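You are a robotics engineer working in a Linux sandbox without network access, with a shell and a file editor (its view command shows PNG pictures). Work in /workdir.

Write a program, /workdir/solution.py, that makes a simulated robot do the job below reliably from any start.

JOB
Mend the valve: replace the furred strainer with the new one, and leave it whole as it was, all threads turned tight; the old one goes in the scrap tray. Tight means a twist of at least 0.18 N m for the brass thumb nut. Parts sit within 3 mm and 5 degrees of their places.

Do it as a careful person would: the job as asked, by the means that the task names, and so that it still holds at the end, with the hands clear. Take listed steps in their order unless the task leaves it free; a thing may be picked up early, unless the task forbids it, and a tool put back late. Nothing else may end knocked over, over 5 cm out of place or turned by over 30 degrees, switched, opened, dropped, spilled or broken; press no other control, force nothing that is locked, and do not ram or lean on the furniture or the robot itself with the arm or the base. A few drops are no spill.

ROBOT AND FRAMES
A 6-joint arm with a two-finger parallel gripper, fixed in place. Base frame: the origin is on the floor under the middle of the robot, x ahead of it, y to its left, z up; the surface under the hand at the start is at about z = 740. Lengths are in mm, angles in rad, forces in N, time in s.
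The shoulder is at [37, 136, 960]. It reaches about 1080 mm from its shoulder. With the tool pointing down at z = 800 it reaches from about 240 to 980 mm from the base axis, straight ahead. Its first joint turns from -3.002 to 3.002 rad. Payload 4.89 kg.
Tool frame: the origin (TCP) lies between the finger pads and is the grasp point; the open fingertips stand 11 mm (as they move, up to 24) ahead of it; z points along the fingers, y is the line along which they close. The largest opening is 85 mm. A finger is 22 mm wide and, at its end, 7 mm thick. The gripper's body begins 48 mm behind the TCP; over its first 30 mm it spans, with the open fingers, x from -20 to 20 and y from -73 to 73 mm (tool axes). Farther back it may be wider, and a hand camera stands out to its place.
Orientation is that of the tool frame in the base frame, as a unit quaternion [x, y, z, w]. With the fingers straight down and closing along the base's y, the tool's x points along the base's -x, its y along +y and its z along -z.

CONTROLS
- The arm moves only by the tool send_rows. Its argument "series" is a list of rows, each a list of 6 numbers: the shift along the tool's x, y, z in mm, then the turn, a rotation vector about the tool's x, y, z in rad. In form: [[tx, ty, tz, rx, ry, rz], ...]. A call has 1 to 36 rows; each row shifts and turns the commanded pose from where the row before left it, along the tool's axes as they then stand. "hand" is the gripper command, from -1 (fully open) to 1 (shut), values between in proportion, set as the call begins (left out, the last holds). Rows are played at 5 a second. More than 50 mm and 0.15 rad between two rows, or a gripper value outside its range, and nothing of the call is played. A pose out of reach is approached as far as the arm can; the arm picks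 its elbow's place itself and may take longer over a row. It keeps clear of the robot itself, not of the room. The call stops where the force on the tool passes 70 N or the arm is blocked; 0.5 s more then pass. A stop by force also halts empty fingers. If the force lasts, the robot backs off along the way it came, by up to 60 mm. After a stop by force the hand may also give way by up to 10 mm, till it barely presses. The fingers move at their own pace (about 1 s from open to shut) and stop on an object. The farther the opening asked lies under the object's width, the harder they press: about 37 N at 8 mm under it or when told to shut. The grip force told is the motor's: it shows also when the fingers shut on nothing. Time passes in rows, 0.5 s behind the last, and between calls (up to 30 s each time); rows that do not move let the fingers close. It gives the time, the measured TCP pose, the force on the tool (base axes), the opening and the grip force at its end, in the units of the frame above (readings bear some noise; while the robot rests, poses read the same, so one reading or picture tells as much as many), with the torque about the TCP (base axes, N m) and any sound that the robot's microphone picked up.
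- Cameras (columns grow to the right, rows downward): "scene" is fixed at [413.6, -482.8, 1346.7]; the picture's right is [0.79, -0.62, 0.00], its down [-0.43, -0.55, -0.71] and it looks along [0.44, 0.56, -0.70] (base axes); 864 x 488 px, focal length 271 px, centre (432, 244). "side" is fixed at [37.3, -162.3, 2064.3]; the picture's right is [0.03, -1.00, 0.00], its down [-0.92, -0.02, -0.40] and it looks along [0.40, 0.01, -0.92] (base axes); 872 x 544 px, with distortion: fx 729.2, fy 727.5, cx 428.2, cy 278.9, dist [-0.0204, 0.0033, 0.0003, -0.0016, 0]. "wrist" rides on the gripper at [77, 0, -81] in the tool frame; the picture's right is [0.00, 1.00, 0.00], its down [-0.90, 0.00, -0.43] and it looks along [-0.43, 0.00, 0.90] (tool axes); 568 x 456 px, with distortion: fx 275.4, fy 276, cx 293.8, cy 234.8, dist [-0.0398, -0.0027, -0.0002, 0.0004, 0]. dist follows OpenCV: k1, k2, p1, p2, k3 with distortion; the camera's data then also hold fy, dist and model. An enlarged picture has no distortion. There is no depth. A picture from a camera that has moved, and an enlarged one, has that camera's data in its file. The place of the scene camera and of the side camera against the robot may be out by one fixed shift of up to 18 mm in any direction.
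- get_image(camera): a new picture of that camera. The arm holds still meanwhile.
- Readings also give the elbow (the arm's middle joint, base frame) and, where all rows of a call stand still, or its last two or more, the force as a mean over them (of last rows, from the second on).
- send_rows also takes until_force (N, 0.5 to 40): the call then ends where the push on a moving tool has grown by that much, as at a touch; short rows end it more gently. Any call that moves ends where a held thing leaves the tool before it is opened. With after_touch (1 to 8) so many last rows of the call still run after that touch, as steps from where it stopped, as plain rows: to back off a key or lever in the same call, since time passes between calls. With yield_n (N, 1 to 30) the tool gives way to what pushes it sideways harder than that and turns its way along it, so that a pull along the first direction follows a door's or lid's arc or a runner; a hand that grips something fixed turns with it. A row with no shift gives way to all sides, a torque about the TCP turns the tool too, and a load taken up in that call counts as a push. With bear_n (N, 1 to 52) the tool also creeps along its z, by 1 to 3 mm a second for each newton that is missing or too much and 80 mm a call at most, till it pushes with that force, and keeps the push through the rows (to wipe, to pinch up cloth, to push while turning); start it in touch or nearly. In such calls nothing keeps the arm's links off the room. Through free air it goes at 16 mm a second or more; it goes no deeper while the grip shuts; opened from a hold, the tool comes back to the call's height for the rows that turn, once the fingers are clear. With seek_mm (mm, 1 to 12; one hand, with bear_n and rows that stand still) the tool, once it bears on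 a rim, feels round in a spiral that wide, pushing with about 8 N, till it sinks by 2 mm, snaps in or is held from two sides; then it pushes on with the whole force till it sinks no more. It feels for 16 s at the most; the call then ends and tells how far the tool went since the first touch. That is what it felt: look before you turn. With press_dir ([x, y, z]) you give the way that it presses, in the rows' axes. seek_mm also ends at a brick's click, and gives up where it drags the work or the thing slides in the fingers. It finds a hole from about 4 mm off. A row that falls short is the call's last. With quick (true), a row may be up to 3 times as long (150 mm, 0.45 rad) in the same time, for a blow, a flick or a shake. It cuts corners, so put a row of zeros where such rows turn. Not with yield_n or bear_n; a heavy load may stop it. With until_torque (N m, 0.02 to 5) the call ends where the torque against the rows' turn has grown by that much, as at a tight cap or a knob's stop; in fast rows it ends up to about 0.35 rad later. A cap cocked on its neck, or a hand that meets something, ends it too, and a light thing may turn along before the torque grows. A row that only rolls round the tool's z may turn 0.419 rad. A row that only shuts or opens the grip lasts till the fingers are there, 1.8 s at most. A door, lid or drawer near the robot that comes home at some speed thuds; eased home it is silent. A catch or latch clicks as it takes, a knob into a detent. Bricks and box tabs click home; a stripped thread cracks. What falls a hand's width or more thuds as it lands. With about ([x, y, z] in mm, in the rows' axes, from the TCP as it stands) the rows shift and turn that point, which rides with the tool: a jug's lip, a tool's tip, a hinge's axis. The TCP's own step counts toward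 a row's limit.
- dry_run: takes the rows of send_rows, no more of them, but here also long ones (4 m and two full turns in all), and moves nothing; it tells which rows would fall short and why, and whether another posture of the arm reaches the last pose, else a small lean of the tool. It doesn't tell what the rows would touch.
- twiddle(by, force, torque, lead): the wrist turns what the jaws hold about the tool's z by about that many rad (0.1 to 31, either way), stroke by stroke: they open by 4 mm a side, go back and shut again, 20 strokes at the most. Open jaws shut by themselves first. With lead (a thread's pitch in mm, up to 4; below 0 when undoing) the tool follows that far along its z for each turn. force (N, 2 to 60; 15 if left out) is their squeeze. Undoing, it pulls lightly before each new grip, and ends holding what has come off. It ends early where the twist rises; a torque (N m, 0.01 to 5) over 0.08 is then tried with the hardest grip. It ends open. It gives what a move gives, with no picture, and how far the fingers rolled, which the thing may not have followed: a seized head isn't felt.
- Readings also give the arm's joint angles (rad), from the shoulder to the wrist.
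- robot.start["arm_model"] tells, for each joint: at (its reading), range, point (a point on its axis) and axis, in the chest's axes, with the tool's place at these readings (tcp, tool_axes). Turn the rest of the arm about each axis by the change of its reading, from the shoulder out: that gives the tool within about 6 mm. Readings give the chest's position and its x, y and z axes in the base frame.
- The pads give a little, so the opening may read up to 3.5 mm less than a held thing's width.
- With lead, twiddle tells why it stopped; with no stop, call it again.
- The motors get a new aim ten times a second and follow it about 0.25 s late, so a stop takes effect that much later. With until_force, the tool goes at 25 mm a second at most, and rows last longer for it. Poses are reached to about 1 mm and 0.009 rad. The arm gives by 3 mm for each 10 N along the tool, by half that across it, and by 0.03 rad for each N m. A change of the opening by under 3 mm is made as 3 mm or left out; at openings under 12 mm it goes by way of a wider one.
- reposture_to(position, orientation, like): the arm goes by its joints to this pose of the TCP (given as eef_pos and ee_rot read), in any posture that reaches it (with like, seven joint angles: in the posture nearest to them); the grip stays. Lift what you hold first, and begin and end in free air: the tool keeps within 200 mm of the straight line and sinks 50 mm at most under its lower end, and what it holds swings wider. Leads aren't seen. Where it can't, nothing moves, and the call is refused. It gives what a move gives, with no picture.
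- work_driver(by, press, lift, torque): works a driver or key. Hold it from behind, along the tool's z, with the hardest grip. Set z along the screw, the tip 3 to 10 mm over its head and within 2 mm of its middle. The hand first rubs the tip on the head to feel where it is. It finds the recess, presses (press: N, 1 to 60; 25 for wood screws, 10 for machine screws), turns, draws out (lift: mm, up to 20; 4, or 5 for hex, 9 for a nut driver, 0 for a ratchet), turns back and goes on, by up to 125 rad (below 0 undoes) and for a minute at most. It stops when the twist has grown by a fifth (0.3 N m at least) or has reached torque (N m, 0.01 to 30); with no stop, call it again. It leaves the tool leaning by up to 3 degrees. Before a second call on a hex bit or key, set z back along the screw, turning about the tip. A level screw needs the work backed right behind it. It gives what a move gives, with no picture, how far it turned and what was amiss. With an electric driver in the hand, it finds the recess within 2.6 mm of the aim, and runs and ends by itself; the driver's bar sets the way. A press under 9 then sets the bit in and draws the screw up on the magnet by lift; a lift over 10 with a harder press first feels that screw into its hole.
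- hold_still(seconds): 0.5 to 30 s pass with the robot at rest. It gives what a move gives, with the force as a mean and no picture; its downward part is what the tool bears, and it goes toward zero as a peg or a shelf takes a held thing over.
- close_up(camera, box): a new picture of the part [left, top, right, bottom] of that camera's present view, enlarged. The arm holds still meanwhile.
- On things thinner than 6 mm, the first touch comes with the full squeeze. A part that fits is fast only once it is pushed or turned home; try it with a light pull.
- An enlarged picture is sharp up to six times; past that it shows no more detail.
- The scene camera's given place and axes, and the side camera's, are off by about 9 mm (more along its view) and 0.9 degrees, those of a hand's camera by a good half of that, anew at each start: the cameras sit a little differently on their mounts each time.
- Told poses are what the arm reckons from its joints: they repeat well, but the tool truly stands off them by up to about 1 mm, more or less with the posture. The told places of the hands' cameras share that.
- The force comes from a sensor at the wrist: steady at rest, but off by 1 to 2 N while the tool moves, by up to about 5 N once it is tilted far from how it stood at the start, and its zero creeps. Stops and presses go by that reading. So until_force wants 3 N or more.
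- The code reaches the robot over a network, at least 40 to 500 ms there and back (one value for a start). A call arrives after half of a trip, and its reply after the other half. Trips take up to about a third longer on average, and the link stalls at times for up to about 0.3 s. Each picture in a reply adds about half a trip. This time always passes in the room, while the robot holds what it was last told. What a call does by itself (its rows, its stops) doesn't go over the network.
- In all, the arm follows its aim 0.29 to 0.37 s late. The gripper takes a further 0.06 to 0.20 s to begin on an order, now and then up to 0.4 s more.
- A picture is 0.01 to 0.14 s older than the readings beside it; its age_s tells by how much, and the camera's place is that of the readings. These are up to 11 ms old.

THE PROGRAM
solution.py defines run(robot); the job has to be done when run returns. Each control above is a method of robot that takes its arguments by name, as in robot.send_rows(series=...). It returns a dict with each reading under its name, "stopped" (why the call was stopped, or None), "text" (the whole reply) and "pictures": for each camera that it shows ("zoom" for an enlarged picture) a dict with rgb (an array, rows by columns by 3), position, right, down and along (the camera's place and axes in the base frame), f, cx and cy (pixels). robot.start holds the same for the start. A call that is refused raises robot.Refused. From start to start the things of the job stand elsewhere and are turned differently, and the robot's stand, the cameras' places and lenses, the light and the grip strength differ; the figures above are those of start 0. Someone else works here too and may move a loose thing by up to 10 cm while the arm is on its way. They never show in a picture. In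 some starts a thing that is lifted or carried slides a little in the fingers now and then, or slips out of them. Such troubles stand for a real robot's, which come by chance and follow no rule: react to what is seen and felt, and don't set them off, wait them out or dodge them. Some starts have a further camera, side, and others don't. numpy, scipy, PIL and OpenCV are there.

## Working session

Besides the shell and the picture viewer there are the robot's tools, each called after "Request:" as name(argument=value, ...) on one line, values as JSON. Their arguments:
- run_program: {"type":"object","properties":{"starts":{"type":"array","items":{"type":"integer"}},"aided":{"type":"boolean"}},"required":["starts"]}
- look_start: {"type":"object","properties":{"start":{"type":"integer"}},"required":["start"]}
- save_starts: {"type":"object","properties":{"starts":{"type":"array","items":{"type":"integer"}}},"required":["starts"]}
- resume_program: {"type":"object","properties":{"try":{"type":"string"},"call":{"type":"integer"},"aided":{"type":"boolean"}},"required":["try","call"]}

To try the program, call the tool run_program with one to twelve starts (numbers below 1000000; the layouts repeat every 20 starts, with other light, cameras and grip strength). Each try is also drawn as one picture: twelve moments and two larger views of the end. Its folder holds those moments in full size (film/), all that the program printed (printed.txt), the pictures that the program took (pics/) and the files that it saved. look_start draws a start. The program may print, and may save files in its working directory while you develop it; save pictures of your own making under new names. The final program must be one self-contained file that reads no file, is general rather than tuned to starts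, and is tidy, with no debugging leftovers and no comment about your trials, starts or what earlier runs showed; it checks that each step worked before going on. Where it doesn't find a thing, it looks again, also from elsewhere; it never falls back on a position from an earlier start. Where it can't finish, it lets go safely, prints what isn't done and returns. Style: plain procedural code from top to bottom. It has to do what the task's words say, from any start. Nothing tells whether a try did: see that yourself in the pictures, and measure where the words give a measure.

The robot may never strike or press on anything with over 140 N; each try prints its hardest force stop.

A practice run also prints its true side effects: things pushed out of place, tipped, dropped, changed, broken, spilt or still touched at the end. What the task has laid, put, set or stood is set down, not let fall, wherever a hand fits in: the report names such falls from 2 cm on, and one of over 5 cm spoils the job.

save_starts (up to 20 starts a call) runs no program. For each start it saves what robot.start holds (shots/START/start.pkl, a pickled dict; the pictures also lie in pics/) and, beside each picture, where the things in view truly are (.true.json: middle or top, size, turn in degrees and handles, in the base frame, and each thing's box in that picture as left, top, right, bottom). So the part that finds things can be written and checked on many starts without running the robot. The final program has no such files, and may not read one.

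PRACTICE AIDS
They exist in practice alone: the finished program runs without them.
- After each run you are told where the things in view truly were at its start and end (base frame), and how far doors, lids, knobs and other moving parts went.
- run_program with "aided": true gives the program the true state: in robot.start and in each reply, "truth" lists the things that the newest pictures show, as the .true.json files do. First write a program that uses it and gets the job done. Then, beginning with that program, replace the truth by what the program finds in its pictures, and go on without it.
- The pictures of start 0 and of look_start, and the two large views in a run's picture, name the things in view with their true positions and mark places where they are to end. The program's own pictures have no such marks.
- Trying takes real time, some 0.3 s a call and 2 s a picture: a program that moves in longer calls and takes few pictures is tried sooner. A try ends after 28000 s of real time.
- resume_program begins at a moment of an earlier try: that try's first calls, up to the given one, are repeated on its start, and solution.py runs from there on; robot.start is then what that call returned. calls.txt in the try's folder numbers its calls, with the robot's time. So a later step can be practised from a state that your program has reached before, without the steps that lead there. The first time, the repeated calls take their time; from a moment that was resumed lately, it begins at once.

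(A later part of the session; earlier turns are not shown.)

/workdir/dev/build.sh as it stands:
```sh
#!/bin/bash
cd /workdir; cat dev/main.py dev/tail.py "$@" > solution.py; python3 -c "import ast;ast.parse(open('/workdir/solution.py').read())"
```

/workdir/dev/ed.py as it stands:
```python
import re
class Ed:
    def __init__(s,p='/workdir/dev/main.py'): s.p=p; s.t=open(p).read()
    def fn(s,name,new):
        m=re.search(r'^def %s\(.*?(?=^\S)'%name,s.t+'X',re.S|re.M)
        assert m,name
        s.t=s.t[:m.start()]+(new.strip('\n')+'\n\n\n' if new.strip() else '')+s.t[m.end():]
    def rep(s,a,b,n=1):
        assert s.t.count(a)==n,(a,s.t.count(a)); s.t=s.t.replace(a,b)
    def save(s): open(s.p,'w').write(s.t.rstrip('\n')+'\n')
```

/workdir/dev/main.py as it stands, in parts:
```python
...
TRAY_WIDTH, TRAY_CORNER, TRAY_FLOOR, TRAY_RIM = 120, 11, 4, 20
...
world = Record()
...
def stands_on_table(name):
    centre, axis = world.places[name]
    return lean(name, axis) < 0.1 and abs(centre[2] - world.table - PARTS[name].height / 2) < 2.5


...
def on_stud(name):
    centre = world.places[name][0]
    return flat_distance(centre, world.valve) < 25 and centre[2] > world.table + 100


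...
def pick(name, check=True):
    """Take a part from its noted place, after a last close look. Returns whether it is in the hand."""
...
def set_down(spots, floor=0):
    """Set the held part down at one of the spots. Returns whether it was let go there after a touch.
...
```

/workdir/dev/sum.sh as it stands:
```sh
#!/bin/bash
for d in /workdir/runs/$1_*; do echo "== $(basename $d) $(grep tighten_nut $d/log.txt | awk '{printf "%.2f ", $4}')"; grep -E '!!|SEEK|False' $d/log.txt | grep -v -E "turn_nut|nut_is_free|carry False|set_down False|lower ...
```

Request:
run_program(starts=[343,344,345,346,347,348,349,350,351,352,353,354], aided=true)

```text
start 343: the program ran to its end; ended at 873 s after 403 calls; force stops 0; side effects: none; picture: runs/045_start343/film.png
truly, at the start (base frame, mm): new strainer middle [537.0, -734.0, 749.0], turned 3.0 degrees; blue bumper ring middle [560.0, -659.0, 858.0], turned -180.0 degrees; spray face middle [560.0, -659.0, 876.0], turned -180.0 degrees; brass thumb nut middle [560.0, -659.0, 889.0], turned -180.0 degrees; scrap tray top [258.0, -696.0, 744.0], turned 162.0 degrees; scrap tray middle [258.0, -696.0, 752.0], turned 162.0 degrees
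truly, at the end (base frame, mm): new strainer middle [560.0, -660.0, 853.0], turned 2.0 degrees; blue bumper ring middle [560.0, -659.0, 858.0], turned 177.0 degrees; spray face middle [560.0, -658.0, 876.0], turned 171.0 degrees; brass thumb nut middle [560.0, -659.0, 889.0], turned -77.0 degrees; furred strainer middle [257.0, -696.0, 753.0], turned 158.0 degrees; scrap tray top [258.0, -696.0, 744.0], turned 162.0 degrees; leaflet middle [563.0, -875.0, 873.0], turned 180.0 degrees; scrap tray middle [258.0, -696.0, 752.0], turned 162.0 degrees
The valve is mended and its nut is tight; the furred strainer is in the scrap tray.

start 344: the program ran to its end; ended at 782 s after 408 calls; force stops 0; side effects: none; picture: runs/045_start344/film.png
truly, at the start (base frame, mm): new strainer middle [688.0, 110.0, 749.0], turned -171.0 degrees; blue bumper ring middle [659.0, -40.0, 858.0], turned -90.0 degrees; spray face middle [659.0, -40.0, 876.0], turned -90.0 degrees; brass thumb nut middle [659.0, -40.0, 889.0], turned -90.0 degrees; scrap tray top [685.0, -222.0, 744.0], turned -111.0 degrees
truly, at the end (base frame, mm): new strainer middle [660.0, -40.0, 853.0], turned -170.0 degrees; blue bumper ring middle [660.0, -39.0, 858.0], turned -4.0 degrees; spray face middle [659.0, -39.0, 876.0], turned -98.0 degrees; brass thumb nut middle [659.0, -40.0, 889.0], turned -45.0 degrees; furred strainer middle [686.0, -225.0, 753.0], turned -106.0 degrees; scrap tray top [685.0, -222.0, 744.0], turned -111.0 degrees; scrap tray middle [685.0, -222.0, 752.0], turned -111.0 degrees; leaflet middle [914.0, -171.0, 873.0], turned -101.0 degrees
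The valve is mended and its nut is tight; the furred strainer is in the scrap tray.

start 345: the program ran to its end; ended at 1229 s after 586 calls; force stops 0; side effects: none; picture: runs/045_start345/film.png
truly, at the start (base frame, mm): new strainer middle [568.0, 179.0, 749.0], turned 135.0 degrees; blue bumper ring middle [659.0, 10.0, 858.0], turned -90.0 degrees; spray face middle [659.0, 10.0, 876.0], turned -90.0 degrees; brass thumb nut middle [659.0, 10.0, 889.0], turned -90.0 degrees; scrap tray top [667.0, -193.0, 744.0], turned -61.0 degrees
truly, at the end (base frame, mm): new strainer middle [659.0, 11.0, 853.0], turned 46.0 degrees; blue bumper ring middle [658.0, 11.0, 858.0], turned -50.0 degrees; spray face middle [659.0, 11.0, 876.0], turned -95.0 degrees; brass thumb nut middle [659.0, 10.0, 889.0], turned -176.0 degrees; furred strainer middle [662.0, -197.0, 753.0], turned -104.0 degrees; scrap tray top [669.0, -199.0, 744.0], turned -61.0 degrees; scrap tray middle [669.0, -199.0, 752.0], turned -61.0 degrees; leaflet middle [953.0, 118.0, 873.0], turned -102.0 degrees
The valve is mended and its nut is tight; the furred strainer is in the scrap tray.

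start 346: the program ran to its end; ended at 1481 s after 716 calls; force stops 0; side effects: none; picture: runs/045_start346/film.png
truly, at the start (base frame, mm): new strainer middle [627.0, -135.0, 749.0], turned 71.0 degrees; blue bumper ring middle [509.0, 10.0, 858.0], turned -90.0 degrees; spray face middle [509.0, 10.0, 876.0], turned -90.0 degrees; brass thumb nut middle [509.0, 10.0, 889.0], turned -90.0 degrees; scrap tray top [476.0, -264.0, 744.0], turned -103.0 degrees; scrap tray middle [476.0, -264.0, 752.0], turned -103.0 degrees
truly, at the end (base frame, mm): new strainer middle [509.0, 10.0, 853.0], turned 72.0 degrees; blue bumper ring middle [508.0, 9.0, 858.0], turned -91.0 degrees; spray face middle [509.0, 10.0, 876.0], turned 81.0 degrees; brass thumb nut middle [509.0, 10.0, 889.0], turned -144.0 degrees; furred strainer middle [447.0, -278.0, 753.0], turned -64.0 degrees; scrap tray top [478.0, -263.0, 744.0], turned -103.0 degrees; leaflet middle [824.0, 11.0, 873.0], turned -98.0 degrees; scrap tray middle [478.0, -263.0, 752.0], turned -103.0 degrees
The valve is mended and its nut is tight; the furred strainer is in the scrap tray.

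start 347: the program ran to its end; ended at 877 s after 437 calls; force stops 0; side effects: none; picture: runs/045_start347/film.png
truly, at the start (base frame, mm): new strainer middle [524.0, 68.0, 749.0], turned -111.0 degrees; blue bumper ring middle [509.0, -40.0, 858.0], turned -90.0 degrees; spray face middle [509.0, -40.0, 876.0], turned -90.0 degrees; brass thumb nut middle [509.0, -40.0, 889.0], turned -90.0 degrees; scrap tray top [505.0, -242.0, 744.0], turned -105.0 degrees; scrap tray middle [505.0, -242.0, 752.0], turned -105.0 degrees
truly, at the end (base frame, mm): new strainer middle [509.0, -40.0, 853.0], turned -110.0 degrees; blue bumper ring middle [509.0, -39.0, 858.0], turned -90.0 degrees; spray face middle [509.0, -40.0, 876.0], turned -76.0 degrees; brass thumb nut middle [509.0, -40.0, 889.0], turned 76.0 degrees; furred strainer middle [505.0, -244.0, 753.0], turned -110.0 degrees; scrap tray top [505.0, -242.0, 744.0], turned -105.0 degrees; scrap tray middle [505.0, -242.0, 752.0], turned -105.0 degrees; leaflet middle [832.0, -1.0, 873.0], turned -79.0 degrees
The valve is mended and its nut is tight; the furred strainer is in the scrap tray.

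start 348: the program ran to its end; ended at 984 s after 510 calls; force stops 0; side effects: none; picture: runs/045_start348/film.png
truly, at the start (base frame, mm): new strainer middle [692.0, 236.0, 749.0], turned 90.0 degrees; blue bumper ring middle [659.0, 110.0, 858.0], turned -90.0 degrees; spray face middle [659.0, 110.0, 876.0], turned -90.0 degrees; brass thumb nut middle [659.0, 110.0, 889.0], turned -90.0 degrees; scrap tray top [789.0, -116.0, 744.0], turned -90.0 degrees
truly, at the end (base frame, mm): new strainer middle [659.0, 110.0, 853.0], turned 89.0 degrees; blue bumper ring middle [657.0, 110.0, 858.0], turned -97.0 degrees; spray face middle [659.0, 110.0, 876.0], turned -179.0 degrees; brass thumb nut middle [659.0, 110.0, 889.0], turned -62.0 degrees; furred strainer middle [790.0, -118.0, 753.0], turned -106.0 degrees; scrap tray top [789.0, -116.0, 744.0], turned -90.0 degrees; leaflet middle [930.0, 218.0, 873.0], turned -83.0 degrees; scrap tray middle [789.0, -116.0, 752.0], turned -90.0 degrees
The valve is mended and its nut is tight; the furred strainer is in the scrap tray.

start 349: the program ran to its end; ended at 1087 s after 518 calls; force stops 0; side effects: none; picture: runs/045_start349/film.png
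truly, at the start (base frame, mm): new strainer middle [720.0, 183.0, 749.0], turned 12.0 degrees; blue bumper ring middle [709.0, 60.0, 858.0], turned -90.0 degrees; spray face middle [709.0, 60.0, 876.0], turned -90.0 degrees; brass thumb nut middle [709.0, 60.0, 889.0], turned -90.0 degrees; scrap tray top [741.0, -207.0, 744.0], turned -79.0 degrees
truly, at the end (base frame, mm): new strainer middle [709.0, 61.0, 853.0], turned 12.0 degrees; blue bumper ring middle [709.0, 61.0, 858.0], turned -86.0 degrees; spray face middle [709.0, 61.0, 876.0], turned -81.0 degrees; brass thumb nut middle [709.0, 60.0, 889.0], turned -60.0 degrees; furred strainer middle [742.0, -208.0, 753.0], turned -109.0 degrees; scrap tray top [741.0, -207.0, 744.0], turned -79.0 degrees; leaflet middle [920.0, 103.0, 873.0], turned -85.0 degrees; scrap tray middle [741.0, -207.0, 752.0], turned -79.0 degrees
The valve is mended and its nut is tight; the furred strainer is in the scrap tray.

start 350: the program ran to its end; ended at 576 s after 338 calls; force stops 0; side effects: none; picture: runs/045_start350/film.png
truly, at the start (base frame, mm): new strainer middle [699.0, -25.0, 749.0], turned 47.0 degrees; blue bumper ring middle [559.0, 10.0, 858.0], turned -90.0 degrees; spray face middle [559.0, 10.0, 876.0], turned -90.0 degrees; brass thumb nut middle [559.0, 10.0, 889.0], turned -90.0 degrees; scrap tray top [639.0, -163.0, 744.0], turned -80.0 degrees
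truly, at the end (base frame, mm): new strainer middle [699.0, -25.0, 749.0], turned 47.0 degrees; flow disc middle [468.0, -154.0, 744.0], turned -110.0 degrees; blue bumper ring middle [562.0, 177.0, 754.0], turned -66.0 degrees; spray face middle [706.0, 110.0, 745.0], turned -79.0 degrees; brass thumb nut middle [563.0, 181.0, 747.0], turned -46.0 degrees; furred strainer middle [444.0, 145.0, 749.0], turned -56.0 degrees; scrap tray top [638.0, -163.0, 744.0], turned -80.0 degrees
Stopped: there is no room to set the furred strainer down. Not done: scrap the furred strainer, put on the new strainer, put on the flow disc, put on the bumper ring, put on the spray face, tighten the thumb nut.

start 351: the program ran to its end; ended at 886 s after 519 calls; force stops 0; side effects: none; picture: runs/045_start351/film.png
truly, at the start (base frame, mm): new strainer middle [554.0, 261.0, 749.0], turned 134.0 degrees; blue bumper ring middle [609.0, 60.0, 858.0], turned -90.0 degrees; spray face middle [609.0, 60.0, 876.0], turned -90.0 degrees; brass thumb nut middle [609.0, 60.0, 889.0], turned -90.0 degrees; scrap tray top [668.0, -115.0, 744.0], turned -97.0 degrees; scrap tray middle [668.0, -115.0, 752.0], turned -97.0 degrees
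truly, at the end (base frame, mm): new strainer middle [609.0, 60.0, 853.0], turned 19.0 degrees; blue bumper ring middle [609.0, 61.0, 858.0], turned -71.0 degrees; spray face middle [610.0, 60.0, 876.0], turned -92.0 degrees; brass thumb nut middle [609.0, 60.0, 889.0], turned 105.0 degrees; furred strainer middle [653.0, -124.0, 753.0], turned -103.0 degrees; scrap tray top [666.0, -115.0, 744.0], turned -97.0 degrees; scrap tray middle [666.0, -115.0, 752.0], turned -97.0 degrees; leaflet middle [955.0, 59.0, 873.0], turned -97.0 degrees
The valve is mended and its nut is tight; the furred strainer is in the scrap tray.

start 352: the program ran to its end; ended at 864 s after 460 calls; force stops 0; side effects: none; picture: runs/045_start352/film.png
truly, at the start (base frame, mm): new strainer middle [699.0, 250.0, 749.0], turned -18.0 degrees; blue bumper ring middle [609.0, 60.0, 858.0], turned -90.0 degrees; spray face middle [609.0, 60.0, 876.0], turned -90.0 degrees; brass thumb nut middle [609.0, 60.0, 889.0], turned -90.0 degrees; scrap tray top [499.0, -135.0, 744.0], turned -120.0 degrees
truly, at the end (base frame, mm): new strainer middle [609.0, 59.0, 853.0], turned 49.0 degrees; blue bumper ring middle [608.0, 59.0, 858.0], turned -87.0 degrees; spray face middle [609.0, 59.0, 876.0], turned -25.0 degrees; brass thumb nut middle [609.0, 60.0, 889.0], turned -41.0 degrees; furred strainer middle [501.0, -138.0, 753.0], turned -67.0 degrees; scrap tray top [499.0, -135.0, 744.0], turned -120.0 degrees; leaflet middle [885.0, 146.0, 873.0], turned -101.0 degrees; scrap tray middle [499.0, -135.0, 752.0], turned -120.0 degrees
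The valve is mended and its nut is tight; the furred strainer is in the scrap tray.

start 353: the program ran to its end; ended at 1098 s after 522 calls; force stops 0; side effects: none; picture: runs/045_start353/film.png
truly, at the start (base frame, mm): new strainer middle [510.0, -156.0, 749.0], turned -54.0 degrees; blue bumper ring middle [559.0, -40.0, 858.0], turned -90.0 degrees; spray face middle [559.0, -40.0, 876.0], turned -90.0 degrees; brass thumb nut middle [559.0, -40.0, 889.0], turned -90.0 degrees; scrap tray top [579.0, -269.0, 744.0], turned -95.0 degrees
truly, at the end (base frame, mm): new strainer middle [559.0, -41.0, 853.0], turned -54.0 degrees; blue bumper ring middle [559.0, -41.0, 858.0], turned -164.0 degrees; spray face middle [559.0, -40.0, 876.0], turned -109.0 degrees; brass thumb nut middle [559.0, -40.0, 889.0], turned -36.0 degrees; furred strainer middle [581.0, -270.0, 753.0], turned -109.0 degrees; scrap tray top [579.0, -269.0, 744.0], turned -95.0 degrees; leaflet middle [793.0, -32.0, 873.0], turned -88.0 degrees; scrap tray middle [579.0, -269.0, 752.0], turned -95.0 degrees
The valve is mended and its nut is tight; the furred strainer is in the scrap tray.

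start 354: the program ran to its end; ended at 417 s after 248 calls; force stops 0; side effects: none; picture: runs/045_start354/film.png
truly, at the start (base frame, mm): new strainer middle [697.0, 123.0, 749.0], turned -34.0 degrees; blue bumper ring middle [659.0, 10.0, 858.0], turned -90.0 degrees; spray face middle [659.0, 10.0, 876.0], turned -90.0 degrees; brass thumb nut middle [659.0, 10.0, 889.0], turned -90.0 degrees; scrap tray top [733.0, -159.0, 744.0], turned -68.0 degrees; scrap tray middle [733.0, -159.0, 752.0], turned -68.0 degrees
truly, at the end (base frame, mm): new strainer middle [697.0, 123.0, 749.0], turned -34.0 degrees; blue bumper ring middle [659.0, 10.0, 858.0], turned -90.0 degrees; spray face middle [659.0, 10.0, 876.0], turned -90.0 degrees; brass thumb nut middle [533.0, 630.0, 748.0], turned -90.0 degrees; scrap tray top [733.0, -158.0, 744.0], turned -68.0 degrees; scrap tray middle [733.0, -158.0, 752.0], turned -68.0 degrees
Stopped: the thumb nut was not found. Not done: take off the thumb nut, take off the spray face, take off the bumper ring, take off the flow disc, scrap the furred strainer, put on the new strainer, put on the flow disc, put on the bumper ring, put on the spray face, tighten the thumb nut.
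```

```bash
cd /workdir && grep -c LEAN runs/045_*/log.txt | tr '\n' ' '; echo; grep -h LEAN runs/045_*/log.txt | cut -c1-250; grep -v -E "turn_nut|fit_p|nozzles" runs/045_start350/log.txt | tail -62 | cut -c1-170
```

```text
runs/045_start343/log.txt:0 runs/045_start344/log.txt:0 runs/045_start345/log.txt:0 runs/045_start346/log.txt:0 runs/045_start347/log.txt:0 runs/045_start348/log.txt:0 runs/045_start349/log.txt:0 runs/045_start350/log.txt:0 runs/045_start351/log.txt:0 runs/045_start352/log.txt:0 runs/045_start353/log.txt:0 runs/045_start354/log.txt:0 
[176 t=308] carry True [706.6, 110.0, 779.3] -0.0 cpu=0.0
[177 t=311] feel_down 762.2 [0.4, 0.7, 1.1] cpu=0.0
[179 t=314] set_down True [706.6 110.1 793.9] cpu=0.0
[179 t=314] take_off spray face cpu=0.1
[179 t=314] plan_grip bumper ring 0.0 0.0 cpu=0.0
[187 t=328] pick bumper ring True [-0.22 -0.   15.96] 57.2 38.4 truth [559.0, 10.0, 858.0] tilt 0 cpu=0.0
[191 t=332] carry True [571.1, 14.8, 933.8] -0.0 cpu=0.0
[192 t=334]    !! STRESS stud bumper ring [571.  15.] 194 0.0
[192 t=334] carry False [571.1, 14.7, 933.8] -0.0 cpu=0.0
[192 t=334] set_down False [571.1  14.7 933.8] cpu=0.1
[202 t=349] measure bumper ring True [557.54  10.6  856.84] truth [557.0, 11.0, 858.0] tilt 0 cpu=0.1
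[202 t=349] measure bumper ring True [571.1   14.8  750.14] truth [557.0, 11.0, 858.0] tilt 0 cpu=0.1
[202 t=349] plan_grip bumper ring 0.0 0.0 cpu=0.0
[209 t=360] pick bumper ring True [ 0.66 -0.   15.81] 57.2 33.7 truth [557.0, 11.0, 858.0] tilt 0 cpu=0.0
[213 t=367] carry True [574.0, 191.0, 802.7] 0.0 cpu=0.0
[214 t=369]    !! STRESS part bumper ring [574. 191.] 61 0.0
[214 t=369] carry False [574.0, 190.9, 802.7] 0.0 cpu=0.1
[214 t=369] set_down False [574.  190.9 802.7] cpu=0.1
[220 t=378] measure bumper ring True [574.   191.   750.14] truth [562.0, 177.0, 754.0] tilt 0 cpu=0.1
[220 t=378] take_off bumper ring cpu=0.4
[220 t=378] plan_grip flow disc 0.0 0.0 cpu=0.0
[227 t=391] pick flow disc True [ 0.53 -0.   20.16] 35.2 42.8 truth [559.0, 11.0, 866.0] tilt 0 cpu=0.0
[230 t=398] carry True [468.5, -154.7, 782.6] 0.0 cpu=0.0
[231 t=400] feel_down 764.5 [0.0, 2.1, 1.2] cpu=0.0
[233 t=404] set_down True [ 468.6 -155.   796.7] cpu=0.1
[233 t=404] take_off flow disc cpu=0.1
[236 t=408] tray_outline [ 639.99 -165.04  760.14] None cpu=0.0
[236 t=408] plan_grip furred strainer 0.0 0.0 cpu=0.0
[243 t=420] pick furred strainer True [ 0.26 -0.   19.26] 38.8 43.2 truth [559.0, 9.0, 853.0] tilt 1 cpu=0.0
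[247 t=425] carry True [509.5, -35.9, 884.0] -0.0 cpu=0.0
[248 t=425]    !! send_rows {'hand': -0.41176470588235303} None thud [509.5, -35.9, 884.0] [-0.3, 1.2, 0.2] 60.8
[248 t=427]    !! STRESS valve furred strainer [509. -36.] 144 0.0
[248 t=427] carry False [509.5, -35.9, 884.0] -0.0 cpu=0.0
[248 t=427] set_down False [509.5 -35.9 884. ] cpu=0.0
[258 t=445] measure furred strainer True [433.51  41.26 747.37] truth [433.0, 42.0, 749.0] tilt 180 cpu=0.1
[258 t=445] measure furred strainer True [509.5  -35.9  750.14] truth [433.0, 42.0, 749.0] tilt 180 cpu=0.1
[261 t=450] tray_outline [ 639.89 -164.87  760.14] None cpu=0.0
[262 t=450] plan_grip furred strainer 0.0 0.0 cpu=1.8
[270 t=465] pick furred strainer True [ 0.29  0.   18.71] 39.2 43.3 truth [433.0, 41.0, 749.0] tilt 180 cpu=1.8
[273 t=466]    !! send_rows {} stopped in row 11: the held thing left the tool; the commanded pose is now the measured one thud [515.5, -40.5, 883.6] [0.3, 0.6, -0.5] 28.
[273 t=469] carry False [515.5, -40.5, 883.6] 0.03 cpu=0.0
[273 t=469] set_down False [515.5 -40.5 883.6] cpu=0.1
[283 t=484] measure furred strainer True [494.26 -17.11 747.89] truth [494.0, -16.0, 749.0] tilt 180 cpu=0.1
[283 t=484] measure furred strainer True [515.5  -40.5  750.14] truth [494.0, -16.0, 749.0] tilt 180 cpu=0.1
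[286 t=488] tray_outline [ 640.14 -164.79  760.14] None cpu=0.0
[287 t=488] plan_grip furred strainer 0.6 0.0 cpu=2.0
[294 t=503] pick furred strainer True [ 0.36 -0.   18.67] 38.8 43.3 truth [494.0, -17.0, 749.0] tilt 180 cpu=2.0
[298 t=509] carry True [554.2, 8.8, 932.2] -0.0 cpu=0.0
[299 t=509]    !! send_rows {'hand': -0.41176470588235303} None thud [554.2, 8.8, 932.2] [-0.4, 0.3, 0.1] 59.6
[299 t=511]    !! STRESS stud furred strainer [553.   8.] 192 -0.0
[299 t=511] carry False [554.2, 8.8, 932.2] -0.0 cpu=0.1
[299 t=511] set_down False [554.2   8.8 932.2] cpu=0.1
[305 t=520] measure furred strainer False [554.2    8.8  750.14] truth [374.0, -245.0, 760.0] tilt 90 cpu=0.1
[309 t=527] measure furred strainer False [559.02   9.34 853.14] truth [374.0, -245.0, 760.0] tilt 90 cpu=0.1
[312 t=531] part_candidates furred strainer [[374.0, -243.0, 749.0]] cpu=0.0
[316 t=538] measure furred strainer True [ 373.82 -243.07  749.14] truth [374.0, -245.0, 760.0] tilt 90 cpu=0.5
[319 t=545] tray_outline [ 640.01 -164.83  760.14] None cpu=0.0
[320 t=545] plan_grip furred strainer 1.0 0.8 cpu=0.2
[328 t=558] pick furred strainer True [ 7.42  0.   20.03] 40.0 36.5 truth [373.0, -245.0, 760.0] tilt 90 cpu=0.2
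[333 t=566] carry True [439.7, 151.4, 788.0] -0.82 cpu=0.0
[334 t=569] feel_down 768.5 [-0.7, 0.6, 1.7] cpu=0.0
[336 t=572] set_down True [425.2 167.6 791.1] cpu=0.1
```

```bash
cd /workdir && grep -v -E "turn_nut|fit_p|nozzles" runs/045_start354/log.txt | tail -40 | cut -c1-200
```

```text
[127 t=213] plan_grip thumb nut -1.2 -0.8 cpu=0.2
[135 t=228] pick thumb nut True [-7.43 -0.   26.78] 26.0 30.2 truth [562.0, 201.0, 753.0] tilt 90 cpu=0.2
[139 t=236] carry True [654.1, 11.4, 942.5] 0.0 cpu=0.0
[140 t=236]    !! send_rows {'hand': -0.10588235294117654} None thud [654.1, 11.4, 942.5] [-0.6, 0.1, 0.0] 47.2
[140 t=238]    !! STRESS stud thumb nut [662.  10.] 203 0.0
[140 t=238] carry False [654.1, 11.4, 942.5] 0.0 cpu=0.0
[140 t=238] set_down False [654.1  11.4 942.5] cpu=0.1
[150 t=254] measure thumb nut True [596.66  24.7  747.54] truth [596.0, 24.0, 747.0] tilt 180 cpu=0.1
[150 t=254] measure thumb nut True [654.1   11.4  749.54] truth [596.0, 24.0, 747.0] tilt 180 cpu=0.2
[151 t=254] plan_grip thumb nut 0.0 -0.8 cpu=1.9
[158 t=269] pick thumb nut True [ 6.87 -0.   19.98] 26.0 28.2 truth [596.0, 25.0, 748.0] tilt 180 cpu=1.9
[163 t=271]    !! send_rows {} stopped in row 16: the held thing left the tool; the commanded pose is now the measured one None [589.5, 110.4, 854.8] [-0.2, -0.3, 0.3] 17.2
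[163 t=275] carry False [589.5, 110.4, 854.8] 0.41 cpu=0.0
[163 t=275] set_down False [589.5 110.4 854.8] cpu=0.1
[169 t=285] measure thumb nut False [589.5  110.4  749.54] truth [465.0, 72.0, 747.0] tilt 180 cpu=0.8
[172 t=291] part_candidates thumb nut [[465.0, 71.0, 747.0]] cpu=0.0
[176 t=298] measure thumb nut True [464.57  71.4  747.04] truth [465.0, 72.0, 747.0] tilt 180 cpu=0.1
[178 t=298] plan_grip thumb nut -0.3 -0.8 cpu=2.0
[186 t=314] pick thumb nut True [ 7.53 -0.   20.8 ] 26.8 31.0 truth [465.0, 73.0, 748.0] tilt 180 cpu=2.1
[192 t=325] carry True [762.4, -230.8, 810.4] -0.0 cpu=0.1
[193 t=327]    !! STRESS tray thumb nut [ 755. -229.] 72 0.01
[193 t=327] carry False [762.4, -230.8, 810.2] -0.0 cpu=0.1
[193 t=327] set_down False [ 762.4 -230.8  810.2] cpu=0.1
[203 t=347] measure thumb nut True [ 750.99 -314.11  746.73] truth [750.0, -314.0, 747.0] tilt 180 cpu=0.1
[203 t=347] measure thumb nut True [ 762.4  -230.8   749.54] truth [750.0, -314.0, 747.0] tilt 180 cpu=0.2
[209 t=347] plan_grip thumb nut -0.9 0.8 cpu=1.9
[217 t=362] pick thumb nut True [-6.78 -0.   20.37] 26.8 29.6 truth [751.0, -314.0, 748.0] tilt 180 cpu=1.9
[223 t=372] carry True [651.7, 16.6, 939.4] 0.01 cpu=0.0
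[224 t=372]    !! send_rows {'hand': -0.10588235294117654} None thud [651.7, 16.5, 939.5] [0.5, -0.6, -0.3] 46.8
[224 t=374]    !! STRESS stud thumb nut [659.  16.] 199 0.0
[224 t=374] carry False [651.7, 16.5, 939.5] 0.0 cpu=0.1
[224 t=374] set_down False [651.7  16.5 939.5] cpu=0.2
[230 t=384] measure thumb nut False [651.7   16.6  749.54] truth [533.0, 630.0, 748.0] tilt 90 cpu=1.2
[234 t=394] measure thumb nut False [659.65  10.28 888.04] truth [533.0, 630.0, 748.0] tilt 90 cpu=0.9
[237 t=401] part_candidates thumb nut [] cpu=0.0
[239 t=404] part_candidates thumb nut [] cpu=0.0
[241 t=408] part_candidates thumb nut [] cpu=0.0
[243 t=411] part_candidates thumb nut [] cpu=0.0
[245 t=413] part_candidates thumb nut [] cpu=0.0
[247 t=416] part_candidates thumb nut [] cpu=0.0
```

```bash
cd /workdir && cat > /tmp/e1.py <<'EOF'
import sys; sys.path.insert(0,'dev')
from ed import Ed
e=Ed()
e.rep('''def resting_tilt():''','''def held_square():
    """Whether the held part sits upright in the middle of the jaws."""
    return -world.held.axis[2] > 0.998 and abs(world.held.centre[0]) < 3


def resting_tilt():''')
e.rep('''        placed = pick(name, check=attempt % 3 < 2) and set_down([world.tray.mean(axis=0)], TRAY_FLOOR)
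''','''        placed = pick(name, check=attempt % 3 < 2) and held_square() and set_down([world.tray.mean(axis=0)], TRAY_FLOOR)
''')
e.rep('''            square = -world.held.axis[2] > 0.998 and abs(world.held.centre[0]) < 3
            if square and (stands_on_table(name) or on_stud(name)):
''','''            if held_square() and (stands_on_table(name) or on_stud(name)):
''')
e.save()
EOF
python3 /tmp/e1.py; awk 'length>120' dev/main.py; sed -n '/^def scrap/,/^def fetch/p' dev/main.py; bash dev/sum.sh 045 | grep -v STRESS | cut -c1-130 | head -70
```

```text
def scrap(name):
    """Bring a part from the valve into the scrap tray."""
    find_tray()
    for attempt in range(TRIES):
        placed = pick(name, check=attempt % 3 < 2) and held_square() and set_down([world.tray.mean(axis=0)], TRAY_FLOOR)
        park()
        locate(name)
        find_tray()
        if placed and in_tray(name):
            return
    if not in_tray(name):
        raise Unfinished(f"the {name} could not be put in the tray")


def fetch(name):
== 045_start343 0.36 
== 045_start344 0.29 
== 045_start345 0.34 
[356 t=739]    !!  row 6: DROP None [697.7, 140.1, 855.1] [0.6, 0.5, 0.7] 17.3
== 045_start346 0.31 
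[136 t=263] pick thumb nut False None 39.1 0.1 truth [485, -298, 751] tilt 180 
[173 t=339] pick thumb nut False None 39.1 0.1 truth [518, 179, 754] tilt 90 
[227 t=446] measure bumper ring False [462.7   67.4  749.24] truth [374, 145, 754] tilt 0 
      +1 more
[380 t=764]    !!  row 3: DROP None [503.2, -231.9, 805.5] [0.1, 0.5, -0.7] 41.6
[404 t=821] drag_inward !! spray face [481.6, -263.5, 947.6] truth [508, -241, 749] tilt 0 
[404 t=821] pick spray face False None 0.0 32.3 truth [508, -241, 749] tilt 0 
[426 t=874] drag_inward !! spray face [480.4, -262.6, 948] truth [494, -252, 749] tilt 0 
[426 t=874] pick spray face False None 0.0 30.1 truth [494, -252, 749] tilt 0 
[442 t=905] pick spray face False None 64.4 0.1 truth [494, -252, 749] tilt 0 
[459 t=939] pick spray face False None 64.4 0.1 truth [494, -252, 749] tilt 0 
[528 t=1083] drag_inward !! spray face [482.7, -270.1, 947.1] truth [492, -282, 749] tilt 0 
[528 t=1083] pick spray face False None 0.0 32.5 truth [492, -282, 749] tilt 0 
[543 t=1118] pick spray face False None 64.0 0.1 truth [492, -283, 749] tilt 0 
[560 t=1152] pick spray face False None 64.0 0.0 truth [492, -283, 749] tilt 0 
== 045_start347 0.29 
== 045_start348 0.32 
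[183 t=342] drag_inward !! flow disc [763.9, -137.8, 949.5] truth [748, -154, 748] tilt 0 
[183 t=342] pick flow disc False None 0.0 34.5 truth [748, -154, 748] tilt 0 
[205 t=388] drag_inward !! flow disc [765.9, -137.1, 947.1] truth [763, -142, 748] tilt 0 
[205 t=388] pick flow disc False None 0.0 34.5 truth [763, -142, 748] tilt 0 
[228 t=435] drag_inward !! flow disc [781.7, -127, 946.2] truth [777, -132, 748] tilt 0 
[228 t=435] pick flow disc False None 0.0 32.2 truth [777, -132, 748] tilt 0 
[330 t=634] pick bumper ring False None 71.2 0.1 truth [802, 83, 754] tilt 0 
== 045_start349 0.33 
== 045_start350 
[273 t=466]    !!  row 11: DROP thud [515.5, -40.5, 883.6] [0.3, 0.6, -0.5] 28.4
[305 t=520] measure furred strainer False [554.2    8.8  750.14] truth [374, -245, 760] tilt 90 
      +1 more
== 045_start351 0.29 
[196 t=323] pick new strainer False None 52.1 0.0 truth [595, 286, 749] tilt 0 
[271 t=451] drag_inward !! new strainer [683.2, -109.1, 948.8] truth [689, -105, 761] tilt 152 
[271 t=451] pick new strainer False None 0.0 31.3 truth [689, -105, 761] tilt 152 
[332 t=554]    !!  row 14: DROP thud [573.3, 73, 929.8] [-0.5, -0.5, -0.1] 26.0
== 045_start352 0.30 
== 045_start353 0.29 
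[160 t=320] pick bumper ring False None 71.0 0.2 truth [555, -105, 759] tilt 11 
== 045_start354 
[116 t=190]    !!  row 11: DROP None [618.6, 93.5, 837.5] [-0.7, -0.2, -0.5] 17.2
[163 t=271]    !!  row 16: DROP None [589.5, 110.4, 854.8] [-0.2, -0.3, 0.3] 17.2
[169 t=285] measure thumb nut False [589.5  110.4  749.54] truth [465, 72, 747] tilt 180 
[230 t=384] measure thumb nut False [651.7   16.6  749.54] truth [533, 630, 748] tilt 90 
      +1 more
```

```bash
cd /workdir && sh dev/build.sh
```

```text
(no output)
```

Request:
run_program(starts=[355,356,357,358,359,360,361,362,363,364,365,366], aided=true)

```text
start 355: the program ran to its end; ended at 704 s after 387 calls; force stops 0; side effects: none; picture: runs/046_start355/film.png
truly, at the start (base frame, mm): new strainer middle [394.0, 36.0, 749.0], turned 45.0 degrees; blue bumper ring middle [509.0, 60.0, 858.0], turned -90.0 degrees; spray face middle [509.0, 60.0, 876.0], turned -90.0 degrees; brass thumb nut middle [509.0, 60.0, 889.0], turned -90.0 degrees; scrap tray top [522.0, -124.0, 744.0], turned -92.0 degrees; scrap tray middle [522.0, -124.0, 752.0], turned -92.0 degrees; leaflet middle [764.0, 132.0, 873.0], turned -104.0 degrees
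truly, at the end (base frame, mm): new strainer middle [509.0, 60.0, 853.0], turned 46.0 degrees; blue bumper ring middle [510.0, 60.0, 858.0], turned -110.0 degrees; spray face middle [509.0, 60.0, 876.0], turned -80.0 degrees; brass thumb nut middle [509.0, 60.0, 888.0], turned -50.0 degrees; furred strainer middle [523.0, -126.0, 753.0], turned -108.0 degrees; scrap tray top [522.0, -124.0, 744.0], turned -92.0 degrees; leaflet middle [764.0, 132.0, 873.0], turned -104.0 degrees; scrap tray middle [522.0, -124.0, 752.0], turned -92.0 degrees
The valve is mended and its nut is tight; the furred strainer is in the scrap tray.

start 356: the program ran to its end; ended at 781 s after 385 calls; force stops 0; side effects: none; picture: runs/046_start356/film.png
truly, at the start (base frame, mm): new strainer middle [559.0, 55.0, 749.0], turned -116.0 degrees; blue bumper ring middle [659.0, 10.0, 858.0], turned -90.0 degrees; spray face middle [659.0, 10.0, 876.0], turned -90.0 degrees; brass thumb nut middle [659.0, 10.0, 889.0], turned -90.0 degrees; scrap tray top [625.0, -224.0, 744.0], turned -92.0 degrees; scrap tray middle [625.0, -224.0, 752.0], turned -92.0 degrees
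truly, at the end (base frame, mm): new strainer middle [659.0, 11.0, 853.0], turned -116.0 degrees; blue bumper ring middle [659.0, 10.0, 858.0], turned -82.0 degrees; spray face middle [659.0, 10.0, 876.0], turned -97.0 degrees; brass thumb nut middle [659.0, 10.0, 889.0], turned -35.0 degrees; furred strainer middle [626.0, -225.0, 753.0], turned -110.0 degrees; scrap tray top [625.0, -224.0, 744.0], turned -92.0 degrees; scrap tray middle [625.0, -224.0, 752.0], turned -92.0 degrees; leaflet middle [964.0, 123.0, 873.0], turned -71.0 degrees
The valve is mended and its nut is tight; the furred strainer is in the scrap tray.

start 357: the program ran to its end; ended at 727 s after 384 calls; force stops 0; side effects: none; picture: runs/046_start357/film.png
truly, at the start (base frame, mm): new strainer middle [630.0, 137.0, 749.0], turned -46.0 degrees; blue bumper ring middle [659.0, 10.0, 858.0], turned -90.0 degrees; spray face middle [659.0, 10.0, 876.0], turned -90.0 degrees; brass thumb nut middle [659.0, 10.0, 889.0], turned -90.0 degrees; scrap tray top [542.0, -230.0, 744.0], turned -121.0 degrees
truly, at the end (base frame, mm): new strainer middle [660.0, 10.0, 853.0], turned -46.0 degrees; blue bumper ring middle [660.0, 10.0, 858.0], turned -68.0 degrees; spray face middle [659.0, 10.0, 876.0], turned -94.0 degrees; brass thumb nut middle [659.0, 10.0, 889.0], turned -68.0 degrees; furred strainer middle [541.0, -232.0, 753.0], turned -70.0 degrees; scrap tray top [542.0, -230.0, 744.0], turned -121.0 degrees; leaflet middle [905.0, 68.0, 873.0], turned -82.0 degrees; scrap tray middle [542.0, -230.0, 752.0], turned -121.0 degrees
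The valve is mended and its nut is tight; the furred strainer is in the scrap tray.

start 358: the program ran to its end; ended at 827 s after 445 calls; force stops 0; side effects: none; picture: runs/046_start358/film.png
truly, at the start (base frame, mm): new strainer middle [507.0, 188.0, 749.0], turned 65.0 degrees; blue bumper ring middle [609.0, 60.0, 858.0], turned -90.0 degrees; spray face middle [609.0, 60.0, 876.0], turned -90.0 degrees; brass thumb nut middle [609.0, 60.0, 889.0], turned -90.0 degrees; scrap tray top [559.0, -128.0, 744.0], turned -80.0 degrees; scrap tray middle [559.0, -128.0, 752.0], turned -80.0 degrees
truly, at the end (base frame, mm): new strainer middle [609.0, 60.0, 853.0], turned 65.0 degrees; blue bumper ring middle [609.0, 60.0, 858.0], turned -112.0 degrees; spray face middle [609.0, 60.0, 876.0], turned -93.0 degrees; brass thumb nut middle [609.0, 60.0, 889.0], turned -156.0 degrees; furred strainer middle [560.0, -127.0, 753.0], turned -110.0 degrees; scrap tray top [559.0, -128.0, 744.0], turned -80.0 degrees; leaflet middle [828.0, 125.0, 873.0], turned -95.0 degrees; scrap tray middle [559.0, -128.0, 752.0], turned -80.0 degrees
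The valve is mended and its nut is tight; the furred strainer is in the scrap tray.

start 359: the program ran to its end; ended at 714 s after 380 calls; force stops 0; side effects: none; picture: runs/046_start359/film.png
truly, at the start (base frame, mm): new strainer middle [585.0, 194.0, 749.0], turned -164.0 degrees; blue bumper ring middle [559.0, 60.0, 858.0], turned -90.0 degrees; spray face middle [559.0, 60.0, 876.0], turned -90.0 degrees; brass thumb nut middle [559.0, 60.0, 889.0], turned -90.0 degrees; scrap tray top [461.0, -188.0, 744.0], turned -64.0 degrees; leaflet middle [749.0, 34.0, 873.0], turned -90.0 degrees; scrap tray middle [461.0, -188.0, 752.0], turned -64.0 degrees
truly, at the end (base frame, mm): new strainer middle [559.0, 61.0, 853.0], turned -164.0 degrees; blue bumper ring middle [559.0, 61.0, 858.0], turned -110.0 degrees; spray face middle [560.0, 61.0, 876.0], turned -75.0 degrees; brass thumb nut middle [559.0, 60.0, 889.0], turned -55.0 degrees; furred strainer middle [463.0, -189.0, 753.0], turned -74.0 degrees; scrap tray top [461.0, -188.0, 744.0], turned -64.0 degrees; leaflet middle [749.0, 34.0, 873.0], turned -90.0 degrees; scrap tray middle [461.0, -188.0, 752.0], turned -64.0 degrees
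The valve is mended and its nut is tight; the furred strainer is in the scrap tray.

start 360: the program ran to its end; ended at 699 s after 404 calls; force stops 0; side effects: none; picture: runs/046_start360/film.png
truly, at the start (base frame, mm): new strainer middle [416.0, 70.0, 749.0], turned 71.0 degrees; blue bumper ring middle [509.0, -90.0, 858.0], turned -90.0 degrees; spray face middle [509.0, -90.0, 876.0], turned -90.0 degrees; brass thumb nut middle [509.0, -90.0, 889.0], turned -90.0 degrees; scrap tray top [488.0, -362.0, 744.0], turned -65.0 degrees
truly, at the end (base frame, mm): new strainer middle [509.0, -90.0, 853.0], turned 71.0 degrees; blue bumper ring middle [509.0, -89.0, 858.0], turned -98.0 degrees; spray face middle [509.0, -90.0, 876.0], turned -71.0 degrees; brass thumb nut middle [509.0, -90.0, 888.0], turned -58.0 degrees; furred strainer middle [488.0, -364.0, 753.0], turned -68.0 degrees; scrap tray top [488.0, -362.0, 744.0], turned -65.0 degrees; scrap tray middle [488.0, -362.0, 752.0], turned -65.0 degrees; leaflet middle [864.0, -134.0, 873.0], turned -110.0 degrees
The valve is mended and its nut is tight; the furred strainer is in the scrap tray.

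start 361: the program ran to its end; ended at 743 s after 414 calls; force stops 0; side effects: none; picture: runs/046_start361/film.png
truly, at the start (base frame, mm): new strainer middle [456.0, 163.0, 749.0], turned -52.0 degrees; blue bumper ring middle [559.0, 110.0, 858.0], turned -90.0 degrees; spray face middle [559.0, 110.0, 876.0], turned -90.0 degrees; brass thumb nut middle [559.0, 110.0, 889.0], turned -90.0 degrees; scrap tray top [694.0, -103.0, 744.0], turned -125.0 degrees; scrap tray middle [694.0, -103.0, 752.0], turned -125.0 degrees
truly, at the end (base frame, mm): new strainer middle [559.0, 111.0, 853.0], turned -51.0 degrees; blue bumper ring middle [559.0, 111.0, 858.0], turned -108.0 degrees; spray face middle [559.0, 111.0, 876.0], turned -78.0 degrees; brass thumb nut middle [559.0, 110.0, 889.0], turned -17.0 degrees; furred strainer middle [695.0, -104.0, 753.0], turned -106.0 degrees; scrap tray top [694.0, -103.0, 744.0], turned -125.0 degrees; scrap tray middle [694.0, -103.0, 752.0], turned -125.0 degrees
The valve is mended and its nut is tight; the furred strainer is in the scrap tray.

start 362: the program ran to its end; ended at 750 s after 386 calls; force stops 0; side effects: none; picture: runs/046_start362/film.png
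truly, at the start (base frame, mm): new strainer middle [854.0, 79.0, 749.0], turned -37.0 degrees; blue bumper ring middle [709.0, 60.0, 858.0], turned -90.0 degrees; spray face middle [709.0, 60.0, 876.0], turned -90.0 degrees; brass thumb nut middle [709.0, 60.0, 889.0], turned -90.0 degrees; scrap tray top [617.0, -201.0, 744.0], turned -74.0 degrees; scrap tray middle [617.0, -201.0, 752.0], turned -74.0 degrees
truly, at the end (base frame, mm): new strainer middle [709.0, 60.0, 853.0], turned -37.0 degrees; blue bumper ring middle [709.0, 60.0, 858.0], turned -78.0 degrees; spray face middle [708.0, 61.0, 876.0], turned -103.0 degrees; brass thumb nut middle [709.0, 60.0, 889.0], turned -46.0 degrees; furred strainer middle [618.0, -202.0, 753.0], turned -68.0 degrees; scrap tray top [617.0, -201.0, 744.0], turned -74.0 degrees; leaflet middle [1024.0, 151.0, 873.0], turned -89.0 degrees; scrap tray middle [617.0, -201.0, 752.0], turned -74.0 degrees
The valve is mended and its nut is tight; the furred strainer is in the scrap tray.

start 363: the program ran to its end; ended at 734 s after 384 calls; force stops 0; side effects: none; picture: runs/046_start363/film.png
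truly, at the start (base frame, mm): new strainer middle [537.0, -734.0, 749.0], turned 3.0 degrees; blue bumper ring middle [560.0, -659.0, 858.0], turned -180.0 degrees; spray face middle [560.0, -659.0, 876.0], turned -180.0 degrees; brass thumb nut middle [560.0, -659.0, 889.0], turned -180.0 degrees; scrap tray top [258.0, -696.0, 744.0], turned 162.0 degrees
truly, at the end (base frame, mm): new strainer middle [560.0, -659.0, 853.0], turned 2.0 degrees; blue bumper ring middle [560.0, -659.0, 858.0], turned -180.0 degrees; spray face middle [560.0, -658.0, 876.0], turned 169.0 degrees; brass thumb nut middle [560.0, -659.0, 889.0], turned -134.0 degrees; furred strainer middle [258.0, -698.0, 753.0], turned 158.0 degrees; scrap tray top [258.0, -696.0, 744.0], turned 162.0 degrees; leaflet middle [563.0, -875.0, 873.0], turned 180.0 degrees; scrap tray middle [258.0, -696.0, 752.0], turned 162.0 degrees
The valve is mended and its nut is tight; the furred strainer is in the scrap tray.

start 364: the program ran to its end; ended at 714 s after 387 calls; force stops 0; side effects: none; picture: runs/046_start364/film.png
truly, at the start (base frame, mm): new strainer middle [688.0, 110.0, 749.0], turned -171.0 degrees; blue bumper ring middle [659.0, -40.0, 858.0], turned -90.0 degrees; spray face middle [659.0, -40.0, 876.0], turned -90.0 degrees; brass thumb nut middle [659.0, -40.0, 889.0], turned -90.0 degrees; scrap tray top [685.0, -222.0, 744.0], turned -111.0 degrees
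truly, at the end (base frame, mm): new strainer middle [659.0, -41.0, 853.0], turned -170.0 degrees; blue bumper ring middle [659.0, -41.0, 858.0], turned -84.0 degrees; spray face middle [659.0, -41.0, 876.0], turned -82.0 degrees; brass thumb nut middle [659.0, -40.0, 889.0], turned -40.0 degrees; furred strainer middle [685.0, -225.0, 753.0], turned -106.0 degrees; scrap tray top [685.0, -222.0, 744.0], turned -111.0 degrees; scrap tray middle [685.0, -222.0, 752.0], turned -111.0 degrees; leaflet middle [914.0, -172.0, 873.0], turned -101.0 degrees
The valve is mended and its nut is tight; the furred strainer is in the scrap tray.

start 365: the program ran to its end; ended at 820 s after 387 calls; force stops 0; side effects: none; picture: runs/046_start365/film.png
truly, at the start (base frame, mm): new strainer middle [568.0, 179.0, 749.0], turned 135.0 degrees; blue bumper ring middle [659.0, 10.0, 858.0], turned -90.0 degrees; spray face middle [659.0, 10.0, 876.0], turned -90.0 degrees; brass thumb nut middle [659.0, 10.0, 889.0], turned -90.0 degrees; scrap tray top [667.0, -193.0, 744.0], turned -61.0 degrees; scrap tray middle [667.0, -193.0, 752.0], turned -61.0 degrees
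truly, at the end (base frame, mm): new strainer middle [660.0, 10.0, 853.0], turned 135.0 degrees; blue bumper ring middle [659.0, 10.0, 858.0], turned -83.0 degrees; spray face middle [659.0, 10.0, 876.0], turned -94.0 degrees; brass thumb nut middle [659.0, 10.0, 889.0], turned -58.0 degrees; furred strainer middle [669.0, -195.0, 753.0], turned -105.0 degrees; scrap tray top [667.0, -193.0, 744.0], turned -61.0 degrees; scrap tray middle [667.0, -193.0, 752.0], turned -61.0 degrees; leaflet middle [953.0, 118.0, 873.0], turned -102.0 degrees
The valve is mended and its nut is tight; the furred strainer is in the scrap tray.

start 366: the program ran to its end; ended at 776 s after 401 calls; force stops 0; side effects: none; picture: runs/046_start366/film.png
truly, at the start (base frame, mm): new strainer middle [627.0, -135.0, 749.0], turned 71.0 degrees; blue bumper ring middle [509.0, 10.0, 858.0], turned -90.0 degrees; spray face middle [509.0, 10.0, 876.0], turned -90.0 degrees; brass thumb nut middle [509.0, 10.0, 889.0], turned -90.0 degrees; scrap tray top [476.0, -264.0, 744.0], turned -103.0 degrees; leaflet middle [824.0, 11.0, 873.0], turned -98.0 degrees
truly, at the end (base frame, mm): new strainer middle [509.0, 10.0, 853.0], turned 81.0 degrees; blue bumper ring middle [509.0, 10.0, 858.0], turned -107.0 degrees; spray face middle [509.0, 10.0, 876.0], turned -76.0 degrees; brass thumb nut middle [509.0, 10.0, 889.0], turned -31.0 degrees; furred strainer middle [476.0, -266.0, 753.0], turned -74.0 degrees; scrap tray top [476.0, -264.0, 744.0], turned -103.0 degrees; leaflet middle [824.0, 11.0, 873.0], turned -98.0 degrees; scrap tray middle [476.0, -264.0, 752.0], turned -103.0 degrees
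The valve is mended and its nut is tight; the furred strainer is in the scrap tray.
```

```bash
cd /workdir && bash dev/sum.sh 046 | cut -c1-130 | head -60
```

```text
== 046_start355 0.38 
== 046_start356 0.30 
== 046_start357 0.29 
== 046_start358 0.32 
[289 t=532]    !!  row 3: DROP None [636.1, 221.2, 797.2] [0.1, 0.2, -0.3] 17.3
== 046_start359 0.29 
== 046_start360 0.37 
[157 t=261]    !!  row 13: DROP thud [469.2, -215.5, 830.7] [-0.5, 0.5, 0.4] 25.6
[291 t=498]    !!  row 3: DROP None [668.4, -26, 798.6] [0.4, 1.2, -0.6] 16.7
== 046_start361 0.28 
[217 t=377] pick flow disc False None 48.1 0.1 truth [671, 100, 745] tilt 0 
== 046_start362 0.31 
== 046_start363 0.29 
== 046_start364 0.28 
[116 t=200]    !!  row 14: DROP thud [519.5, -48.1, 840.4] [0.7, -0.1, 0.4] 17.2
== 046_start365 0.31 
== 046_start366 0.29 
[202 t=380]    !!  row 8: DROP None [568, -62.5, 842.1] [0.1, -0.1, -0.8] 30.4
```

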